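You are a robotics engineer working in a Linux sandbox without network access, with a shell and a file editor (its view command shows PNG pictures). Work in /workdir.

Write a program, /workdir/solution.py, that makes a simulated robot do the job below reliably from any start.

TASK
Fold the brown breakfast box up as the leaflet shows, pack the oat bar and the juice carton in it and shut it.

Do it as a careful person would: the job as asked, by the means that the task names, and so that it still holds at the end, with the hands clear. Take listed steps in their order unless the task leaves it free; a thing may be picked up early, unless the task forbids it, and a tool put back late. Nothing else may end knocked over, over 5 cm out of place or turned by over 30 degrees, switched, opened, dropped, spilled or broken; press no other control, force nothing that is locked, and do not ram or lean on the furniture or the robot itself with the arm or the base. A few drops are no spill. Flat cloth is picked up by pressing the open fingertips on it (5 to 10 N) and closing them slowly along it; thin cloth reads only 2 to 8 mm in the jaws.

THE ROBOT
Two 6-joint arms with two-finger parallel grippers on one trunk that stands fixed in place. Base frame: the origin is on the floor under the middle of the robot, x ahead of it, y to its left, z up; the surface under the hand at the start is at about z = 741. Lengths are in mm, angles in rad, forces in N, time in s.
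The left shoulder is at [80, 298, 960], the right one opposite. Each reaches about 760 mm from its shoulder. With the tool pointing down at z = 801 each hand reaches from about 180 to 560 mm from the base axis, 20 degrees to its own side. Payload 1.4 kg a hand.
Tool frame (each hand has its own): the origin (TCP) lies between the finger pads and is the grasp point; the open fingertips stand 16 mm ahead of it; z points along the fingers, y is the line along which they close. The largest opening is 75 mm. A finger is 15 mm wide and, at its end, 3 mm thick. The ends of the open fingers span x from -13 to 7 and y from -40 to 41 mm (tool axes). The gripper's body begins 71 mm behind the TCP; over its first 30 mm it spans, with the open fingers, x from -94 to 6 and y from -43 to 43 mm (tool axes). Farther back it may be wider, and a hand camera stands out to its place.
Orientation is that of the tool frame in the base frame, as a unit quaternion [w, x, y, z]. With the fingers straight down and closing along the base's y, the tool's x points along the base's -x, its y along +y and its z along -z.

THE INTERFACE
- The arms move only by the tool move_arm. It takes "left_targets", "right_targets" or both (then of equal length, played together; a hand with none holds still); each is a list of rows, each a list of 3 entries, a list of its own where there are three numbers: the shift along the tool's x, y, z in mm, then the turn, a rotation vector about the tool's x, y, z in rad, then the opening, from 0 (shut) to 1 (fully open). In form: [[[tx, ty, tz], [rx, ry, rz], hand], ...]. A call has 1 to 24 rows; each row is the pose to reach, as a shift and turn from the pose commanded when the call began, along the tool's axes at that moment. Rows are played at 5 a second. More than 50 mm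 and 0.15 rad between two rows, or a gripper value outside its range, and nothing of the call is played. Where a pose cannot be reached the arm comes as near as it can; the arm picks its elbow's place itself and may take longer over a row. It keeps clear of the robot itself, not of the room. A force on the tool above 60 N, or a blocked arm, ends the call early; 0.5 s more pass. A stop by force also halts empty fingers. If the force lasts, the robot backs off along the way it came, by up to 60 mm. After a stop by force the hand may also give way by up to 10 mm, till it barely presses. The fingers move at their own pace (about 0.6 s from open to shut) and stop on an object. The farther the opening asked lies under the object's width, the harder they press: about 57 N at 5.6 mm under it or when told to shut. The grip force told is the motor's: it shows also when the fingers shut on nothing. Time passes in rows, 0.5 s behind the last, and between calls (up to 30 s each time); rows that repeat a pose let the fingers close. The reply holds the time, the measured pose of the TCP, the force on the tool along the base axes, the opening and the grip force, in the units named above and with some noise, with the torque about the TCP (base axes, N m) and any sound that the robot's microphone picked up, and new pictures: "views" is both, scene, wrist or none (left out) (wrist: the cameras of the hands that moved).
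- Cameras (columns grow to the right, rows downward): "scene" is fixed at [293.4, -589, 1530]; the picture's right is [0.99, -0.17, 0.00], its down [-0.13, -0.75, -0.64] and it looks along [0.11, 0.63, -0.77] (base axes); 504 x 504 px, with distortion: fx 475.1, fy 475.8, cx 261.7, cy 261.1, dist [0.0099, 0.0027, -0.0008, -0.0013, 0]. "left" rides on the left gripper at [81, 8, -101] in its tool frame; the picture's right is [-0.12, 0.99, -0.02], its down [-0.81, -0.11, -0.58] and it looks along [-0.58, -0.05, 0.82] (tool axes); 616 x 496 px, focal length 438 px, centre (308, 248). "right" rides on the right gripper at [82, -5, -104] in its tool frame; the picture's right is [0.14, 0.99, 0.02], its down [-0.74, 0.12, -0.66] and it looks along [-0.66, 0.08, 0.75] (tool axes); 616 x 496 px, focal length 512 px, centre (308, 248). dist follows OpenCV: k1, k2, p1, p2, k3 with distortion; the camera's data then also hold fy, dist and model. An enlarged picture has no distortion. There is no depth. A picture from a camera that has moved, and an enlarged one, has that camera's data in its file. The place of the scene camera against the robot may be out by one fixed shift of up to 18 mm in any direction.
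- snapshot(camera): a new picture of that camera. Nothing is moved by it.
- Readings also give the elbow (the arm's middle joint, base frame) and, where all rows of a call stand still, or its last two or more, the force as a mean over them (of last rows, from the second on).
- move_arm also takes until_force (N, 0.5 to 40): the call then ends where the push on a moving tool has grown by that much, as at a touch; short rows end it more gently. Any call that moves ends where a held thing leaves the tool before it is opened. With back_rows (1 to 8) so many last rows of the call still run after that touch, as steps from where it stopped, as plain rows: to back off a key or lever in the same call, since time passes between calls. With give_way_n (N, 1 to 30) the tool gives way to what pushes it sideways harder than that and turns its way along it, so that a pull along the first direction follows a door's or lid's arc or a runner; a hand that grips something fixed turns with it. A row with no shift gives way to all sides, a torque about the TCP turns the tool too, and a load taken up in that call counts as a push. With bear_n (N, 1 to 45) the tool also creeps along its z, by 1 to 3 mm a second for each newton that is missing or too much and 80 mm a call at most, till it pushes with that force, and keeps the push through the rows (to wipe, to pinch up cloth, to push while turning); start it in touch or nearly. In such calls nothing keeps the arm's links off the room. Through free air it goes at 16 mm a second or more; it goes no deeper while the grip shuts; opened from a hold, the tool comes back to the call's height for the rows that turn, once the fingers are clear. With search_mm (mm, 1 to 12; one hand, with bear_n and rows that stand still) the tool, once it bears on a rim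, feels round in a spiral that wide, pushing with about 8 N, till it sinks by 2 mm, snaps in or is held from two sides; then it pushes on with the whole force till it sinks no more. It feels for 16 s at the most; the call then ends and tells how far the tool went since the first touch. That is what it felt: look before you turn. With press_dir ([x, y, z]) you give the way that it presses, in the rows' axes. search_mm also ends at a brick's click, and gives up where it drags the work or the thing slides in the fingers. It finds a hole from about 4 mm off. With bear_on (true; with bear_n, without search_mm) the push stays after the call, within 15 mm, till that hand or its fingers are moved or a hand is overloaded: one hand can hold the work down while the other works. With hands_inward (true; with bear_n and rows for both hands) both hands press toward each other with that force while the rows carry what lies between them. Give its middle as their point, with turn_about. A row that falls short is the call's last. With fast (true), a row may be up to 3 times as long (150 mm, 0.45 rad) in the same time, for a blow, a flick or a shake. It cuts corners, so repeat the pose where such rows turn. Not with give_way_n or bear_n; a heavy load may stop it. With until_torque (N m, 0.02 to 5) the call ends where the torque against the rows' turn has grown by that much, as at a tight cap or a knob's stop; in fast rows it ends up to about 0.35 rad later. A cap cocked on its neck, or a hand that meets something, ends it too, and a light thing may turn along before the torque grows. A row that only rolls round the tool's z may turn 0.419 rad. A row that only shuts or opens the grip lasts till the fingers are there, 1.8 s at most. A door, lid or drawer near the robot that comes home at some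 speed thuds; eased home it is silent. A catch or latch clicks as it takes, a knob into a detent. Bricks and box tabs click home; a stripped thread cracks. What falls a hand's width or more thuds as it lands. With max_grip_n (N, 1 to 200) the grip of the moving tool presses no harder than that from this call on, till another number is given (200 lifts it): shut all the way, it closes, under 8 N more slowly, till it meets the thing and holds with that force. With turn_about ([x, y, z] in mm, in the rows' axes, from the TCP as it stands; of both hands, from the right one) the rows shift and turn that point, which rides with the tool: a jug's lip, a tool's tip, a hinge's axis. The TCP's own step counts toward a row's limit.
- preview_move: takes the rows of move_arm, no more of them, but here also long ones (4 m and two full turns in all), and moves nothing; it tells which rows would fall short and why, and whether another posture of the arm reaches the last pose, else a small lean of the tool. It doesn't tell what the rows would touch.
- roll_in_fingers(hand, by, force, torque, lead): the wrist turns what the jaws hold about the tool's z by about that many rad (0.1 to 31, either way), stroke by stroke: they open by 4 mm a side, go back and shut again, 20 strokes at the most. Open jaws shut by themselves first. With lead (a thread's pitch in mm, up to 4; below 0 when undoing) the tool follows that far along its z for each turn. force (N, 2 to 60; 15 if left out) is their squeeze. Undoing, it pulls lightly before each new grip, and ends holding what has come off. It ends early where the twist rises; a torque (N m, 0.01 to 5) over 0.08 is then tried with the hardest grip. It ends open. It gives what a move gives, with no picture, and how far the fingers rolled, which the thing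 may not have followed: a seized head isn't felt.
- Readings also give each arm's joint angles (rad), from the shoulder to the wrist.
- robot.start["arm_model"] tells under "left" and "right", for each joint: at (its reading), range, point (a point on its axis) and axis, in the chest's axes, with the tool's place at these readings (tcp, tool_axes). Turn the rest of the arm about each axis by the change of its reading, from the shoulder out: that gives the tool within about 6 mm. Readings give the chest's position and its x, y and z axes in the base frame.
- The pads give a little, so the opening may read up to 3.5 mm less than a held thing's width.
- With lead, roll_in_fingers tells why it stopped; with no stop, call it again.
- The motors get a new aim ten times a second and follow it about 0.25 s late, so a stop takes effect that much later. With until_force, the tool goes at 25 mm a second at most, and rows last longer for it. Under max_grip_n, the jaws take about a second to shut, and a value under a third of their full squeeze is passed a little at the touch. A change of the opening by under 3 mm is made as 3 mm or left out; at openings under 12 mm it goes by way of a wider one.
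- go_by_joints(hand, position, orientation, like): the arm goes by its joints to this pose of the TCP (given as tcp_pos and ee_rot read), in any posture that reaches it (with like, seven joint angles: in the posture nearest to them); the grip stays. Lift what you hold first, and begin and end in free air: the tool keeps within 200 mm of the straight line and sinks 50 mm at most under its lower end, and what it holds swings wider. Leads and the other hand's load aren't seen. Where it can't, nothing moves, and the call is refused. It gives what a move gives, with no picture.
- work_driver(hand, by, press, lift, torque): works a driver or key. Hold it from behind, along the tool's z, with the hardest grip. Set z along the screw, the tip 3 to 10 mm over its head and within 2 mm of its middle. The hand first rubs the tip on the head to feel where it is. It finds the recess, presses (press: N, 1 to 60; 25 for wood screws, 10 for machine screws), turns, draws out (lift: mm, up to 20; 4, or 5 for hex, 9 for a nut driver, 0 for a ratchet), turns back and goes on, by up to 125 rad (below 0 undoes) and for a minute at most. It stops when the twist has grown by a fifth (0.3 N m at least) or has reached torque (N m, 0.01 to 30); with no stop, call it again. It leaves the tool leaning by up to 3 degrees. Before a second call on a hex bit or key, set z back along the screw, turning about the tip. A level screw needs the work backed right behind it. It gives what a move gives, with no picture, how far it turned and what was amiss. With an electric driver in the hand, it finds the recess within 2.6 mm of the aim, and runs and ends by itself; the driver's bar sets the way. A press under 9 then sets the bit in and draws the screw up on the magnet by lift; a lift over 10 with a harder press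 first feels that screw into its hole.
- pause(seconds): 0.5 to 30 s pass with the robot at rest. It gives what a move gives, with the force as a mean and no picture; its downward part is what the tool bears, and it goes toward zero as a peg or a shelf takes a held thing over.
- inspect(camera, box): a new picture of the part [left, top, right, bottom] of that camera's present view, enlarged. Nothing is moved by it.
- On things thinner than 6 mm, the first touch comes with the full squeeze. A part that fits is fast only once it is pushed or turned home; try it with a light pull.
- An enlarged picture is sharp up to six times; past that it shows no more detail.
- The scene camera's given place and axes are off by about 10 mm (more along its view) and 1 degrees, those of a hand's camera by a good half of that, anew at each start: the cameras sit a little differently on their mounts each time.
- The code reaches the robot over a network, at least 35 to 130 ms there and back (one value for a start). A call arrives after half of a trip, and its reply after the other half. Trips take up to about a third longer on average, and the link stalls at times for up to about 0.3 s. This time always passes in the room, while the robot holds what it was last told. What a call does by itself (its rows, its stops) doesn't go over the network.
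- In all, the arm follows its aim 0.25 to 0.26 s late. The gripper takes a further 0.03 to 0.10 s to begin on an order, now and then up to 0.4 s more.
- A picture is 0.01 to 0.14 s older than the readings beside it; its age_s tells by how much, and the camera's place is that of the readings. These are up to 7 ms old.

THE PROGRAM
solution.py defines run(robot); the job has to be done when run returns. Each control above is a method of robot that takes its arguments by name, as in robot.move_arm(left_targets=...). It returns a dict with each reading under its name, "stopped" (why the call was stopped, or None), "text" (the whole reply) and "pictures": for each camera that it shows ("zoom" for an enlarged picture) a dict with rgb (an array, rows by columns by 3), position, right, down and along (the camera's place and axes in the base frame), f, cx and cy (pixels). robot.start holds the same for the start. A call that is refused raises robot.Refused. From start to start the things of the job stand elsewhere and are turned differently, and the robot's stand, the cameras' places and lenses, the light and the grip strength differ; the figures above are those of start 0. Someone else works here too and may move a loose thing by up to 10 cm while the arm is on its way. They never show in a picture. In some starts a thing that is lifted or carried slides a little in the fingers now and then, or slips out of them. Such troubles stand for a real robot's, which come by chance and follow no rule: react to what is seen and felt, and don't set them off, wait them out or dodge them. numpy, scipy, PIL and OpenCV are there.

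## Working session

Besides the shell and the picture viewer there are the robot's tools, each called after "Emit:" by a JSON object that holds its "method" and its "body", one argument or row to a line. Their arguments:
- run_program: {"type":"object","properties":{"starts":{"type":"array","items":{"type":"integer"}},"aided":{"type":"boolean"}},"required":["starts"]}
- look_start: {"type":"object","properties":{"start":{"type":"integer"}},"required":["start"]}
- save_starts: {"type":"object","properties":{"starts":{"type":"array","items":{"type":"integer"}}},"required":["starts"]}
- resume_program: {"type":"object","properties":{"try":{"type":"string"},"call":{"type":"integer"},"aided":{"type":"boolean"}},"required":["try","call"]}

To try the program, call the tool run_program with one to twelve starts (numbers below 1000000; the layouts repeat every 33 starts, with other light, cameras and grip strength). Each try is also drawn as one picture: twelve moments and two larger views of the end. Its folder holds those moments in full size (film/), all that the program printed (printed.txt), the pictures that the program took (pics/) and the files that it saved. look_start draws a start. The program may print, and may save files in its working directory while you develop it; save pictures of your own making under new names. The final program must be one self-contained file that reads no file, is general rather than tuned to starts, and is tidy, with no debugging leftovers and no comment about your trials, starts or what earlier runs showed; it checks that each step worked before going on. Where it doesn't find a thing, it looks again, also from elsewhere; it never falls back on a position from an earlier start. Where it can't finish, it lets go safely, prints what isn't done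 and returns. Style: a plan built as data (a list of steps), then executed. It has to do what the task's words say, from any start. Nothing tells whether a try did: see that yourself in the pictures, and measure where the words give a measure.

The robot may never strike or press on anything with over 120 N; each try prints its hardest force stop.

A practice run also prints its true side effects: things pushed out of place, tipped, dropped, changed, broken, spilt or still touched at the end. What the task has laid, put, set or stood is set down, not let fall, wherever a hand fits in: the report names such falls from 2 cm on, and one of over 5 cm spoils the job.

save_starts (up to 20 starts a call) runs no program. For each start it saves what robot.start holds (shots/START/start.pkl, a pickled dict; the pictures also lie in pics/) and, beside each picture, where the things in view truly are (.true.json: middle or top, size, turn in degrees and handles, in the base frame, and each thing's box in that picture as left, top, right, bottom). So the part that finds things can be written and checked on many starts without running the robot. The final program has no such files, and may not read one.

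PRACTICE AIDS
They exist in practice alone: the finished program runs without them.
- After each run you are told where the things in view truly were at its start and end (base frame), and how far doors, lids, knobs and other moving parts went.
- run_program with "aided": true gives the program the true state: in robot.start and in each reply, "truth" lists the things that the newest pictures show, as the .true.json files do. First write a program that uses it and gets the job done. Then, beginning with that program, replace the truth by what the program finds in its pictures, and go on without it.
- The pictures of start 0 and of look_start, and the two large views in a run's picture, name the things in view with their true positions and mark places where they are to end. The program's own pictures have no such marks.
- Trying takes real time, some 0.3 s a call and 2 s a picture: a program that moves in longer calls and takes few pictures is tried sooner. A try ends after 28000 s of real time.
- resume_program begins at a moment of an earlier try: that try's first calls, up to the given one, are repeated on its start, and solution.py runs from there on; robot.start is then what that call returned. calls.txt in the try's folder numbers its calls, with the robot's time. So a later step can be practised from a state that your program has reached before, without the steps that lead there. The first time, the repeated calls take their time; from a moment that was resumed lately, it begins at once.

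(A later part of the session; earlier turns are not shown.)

View /workdir/w/chk_film.png

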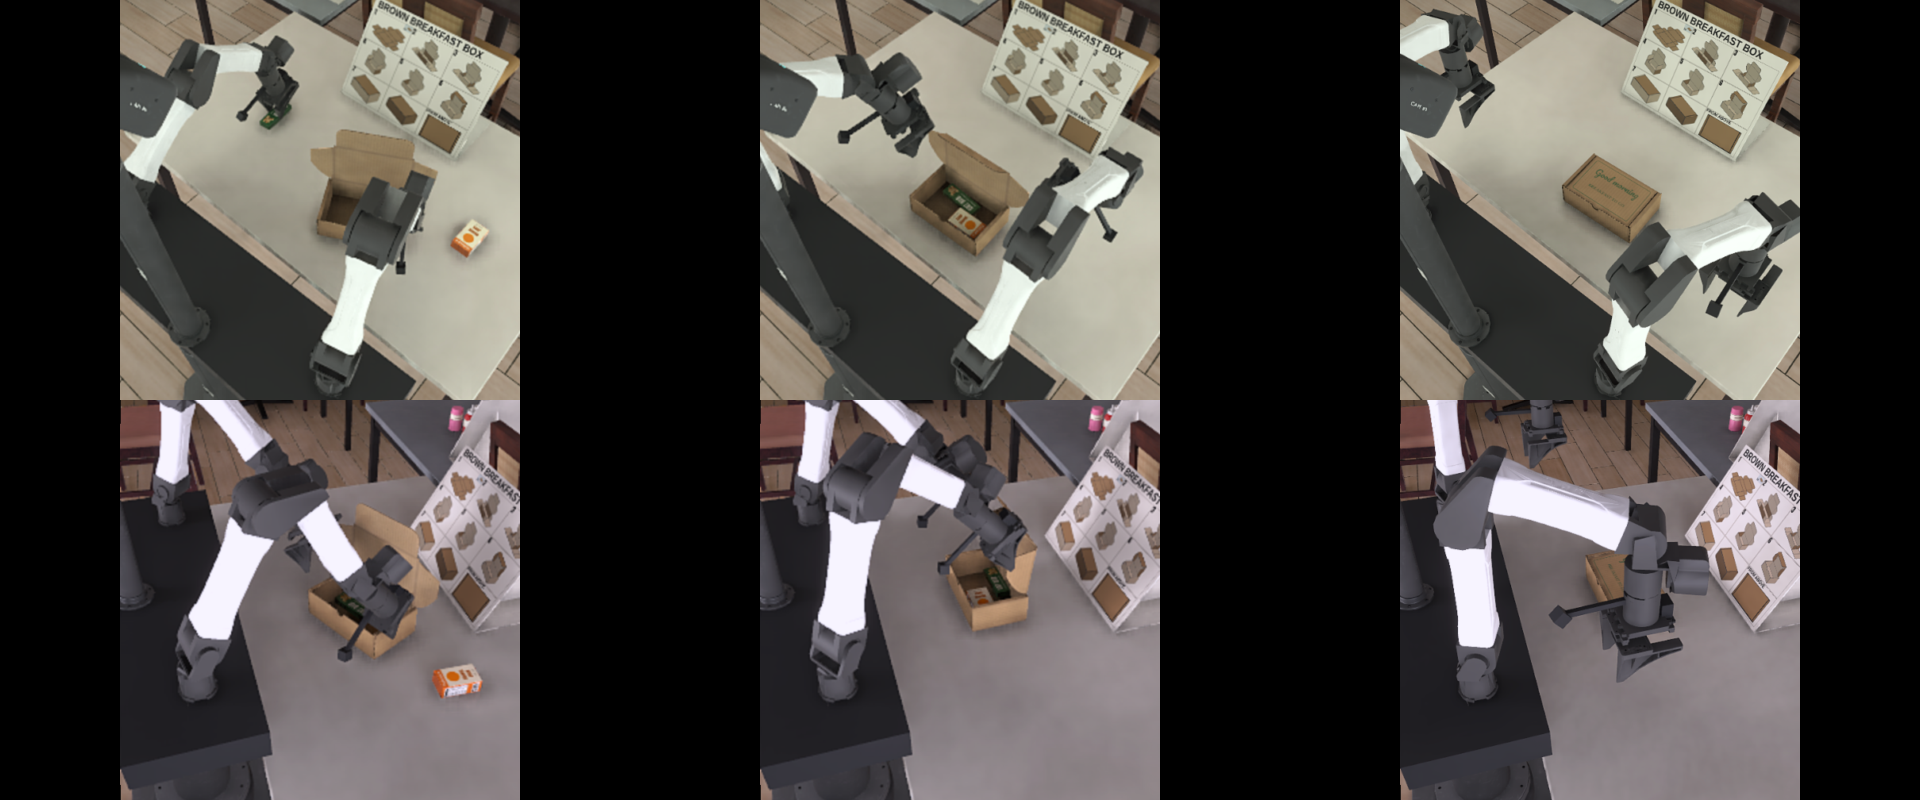

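View /workdir/w/chk_pics.png

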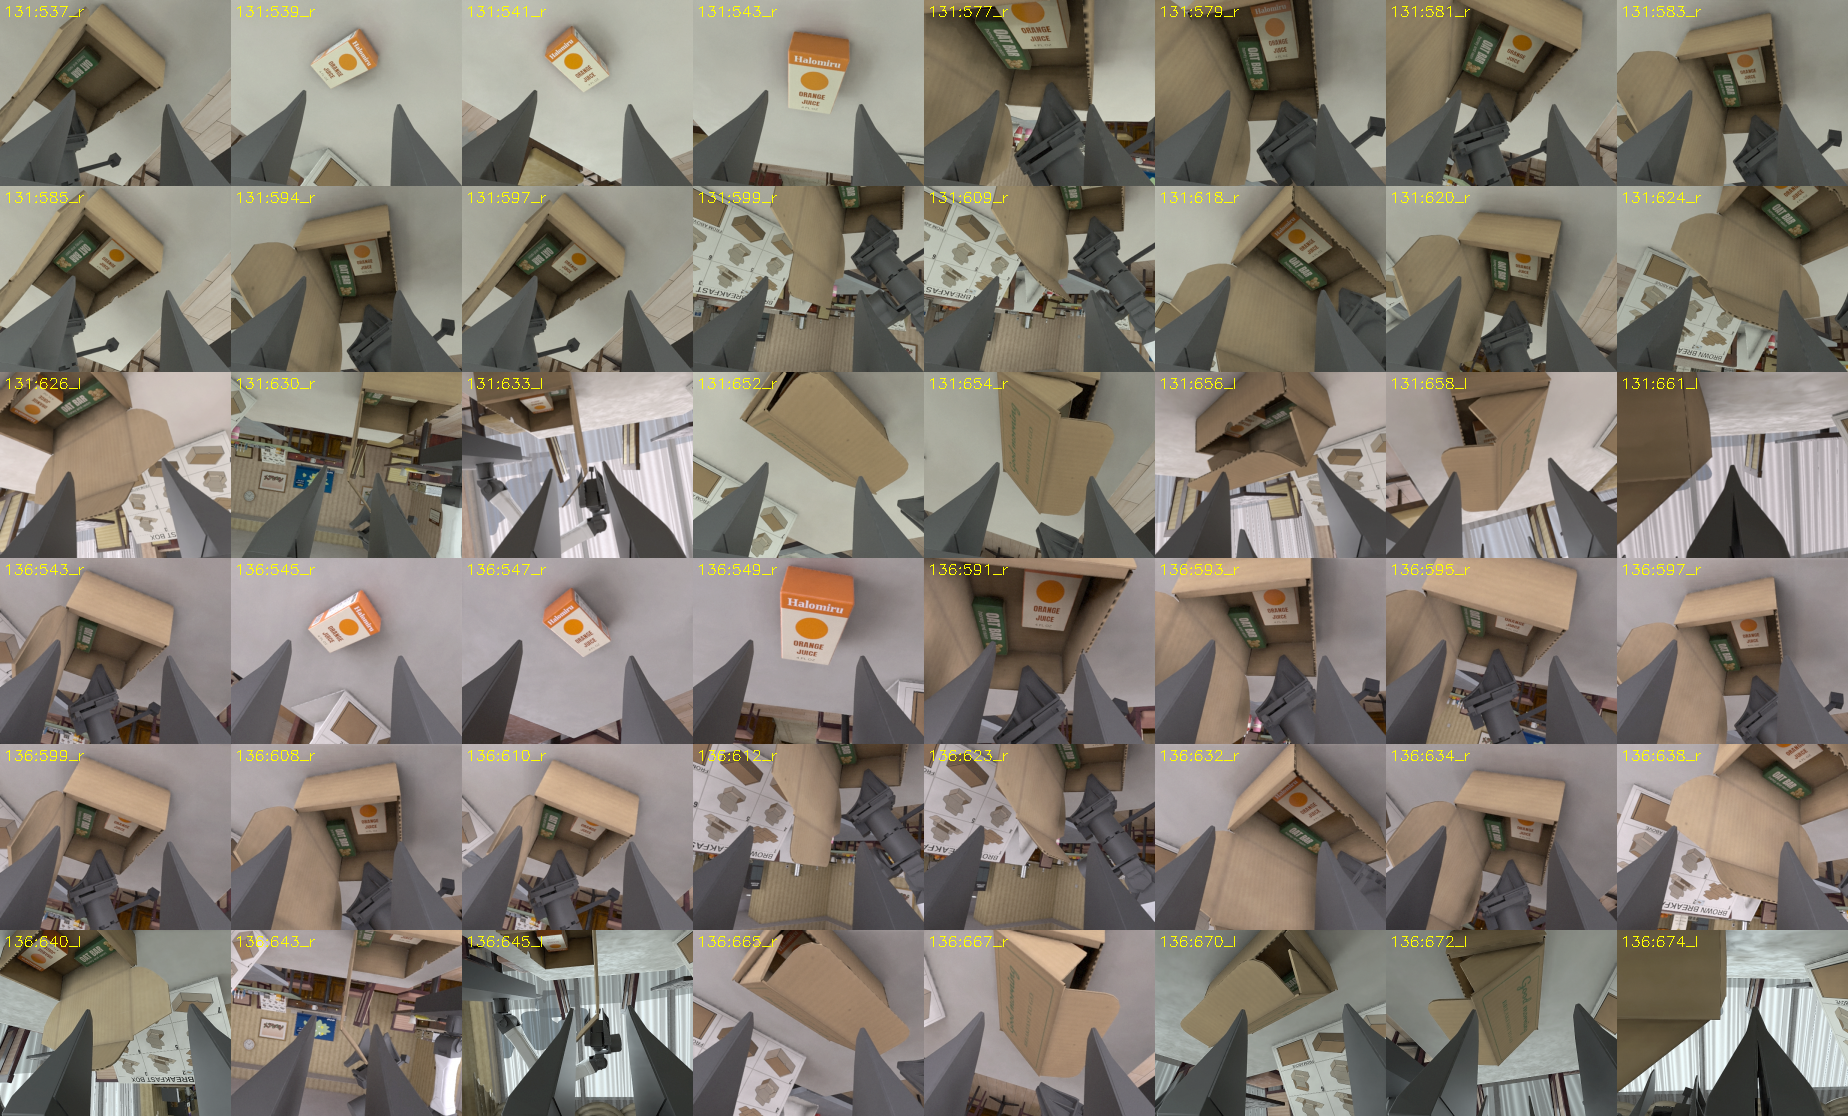

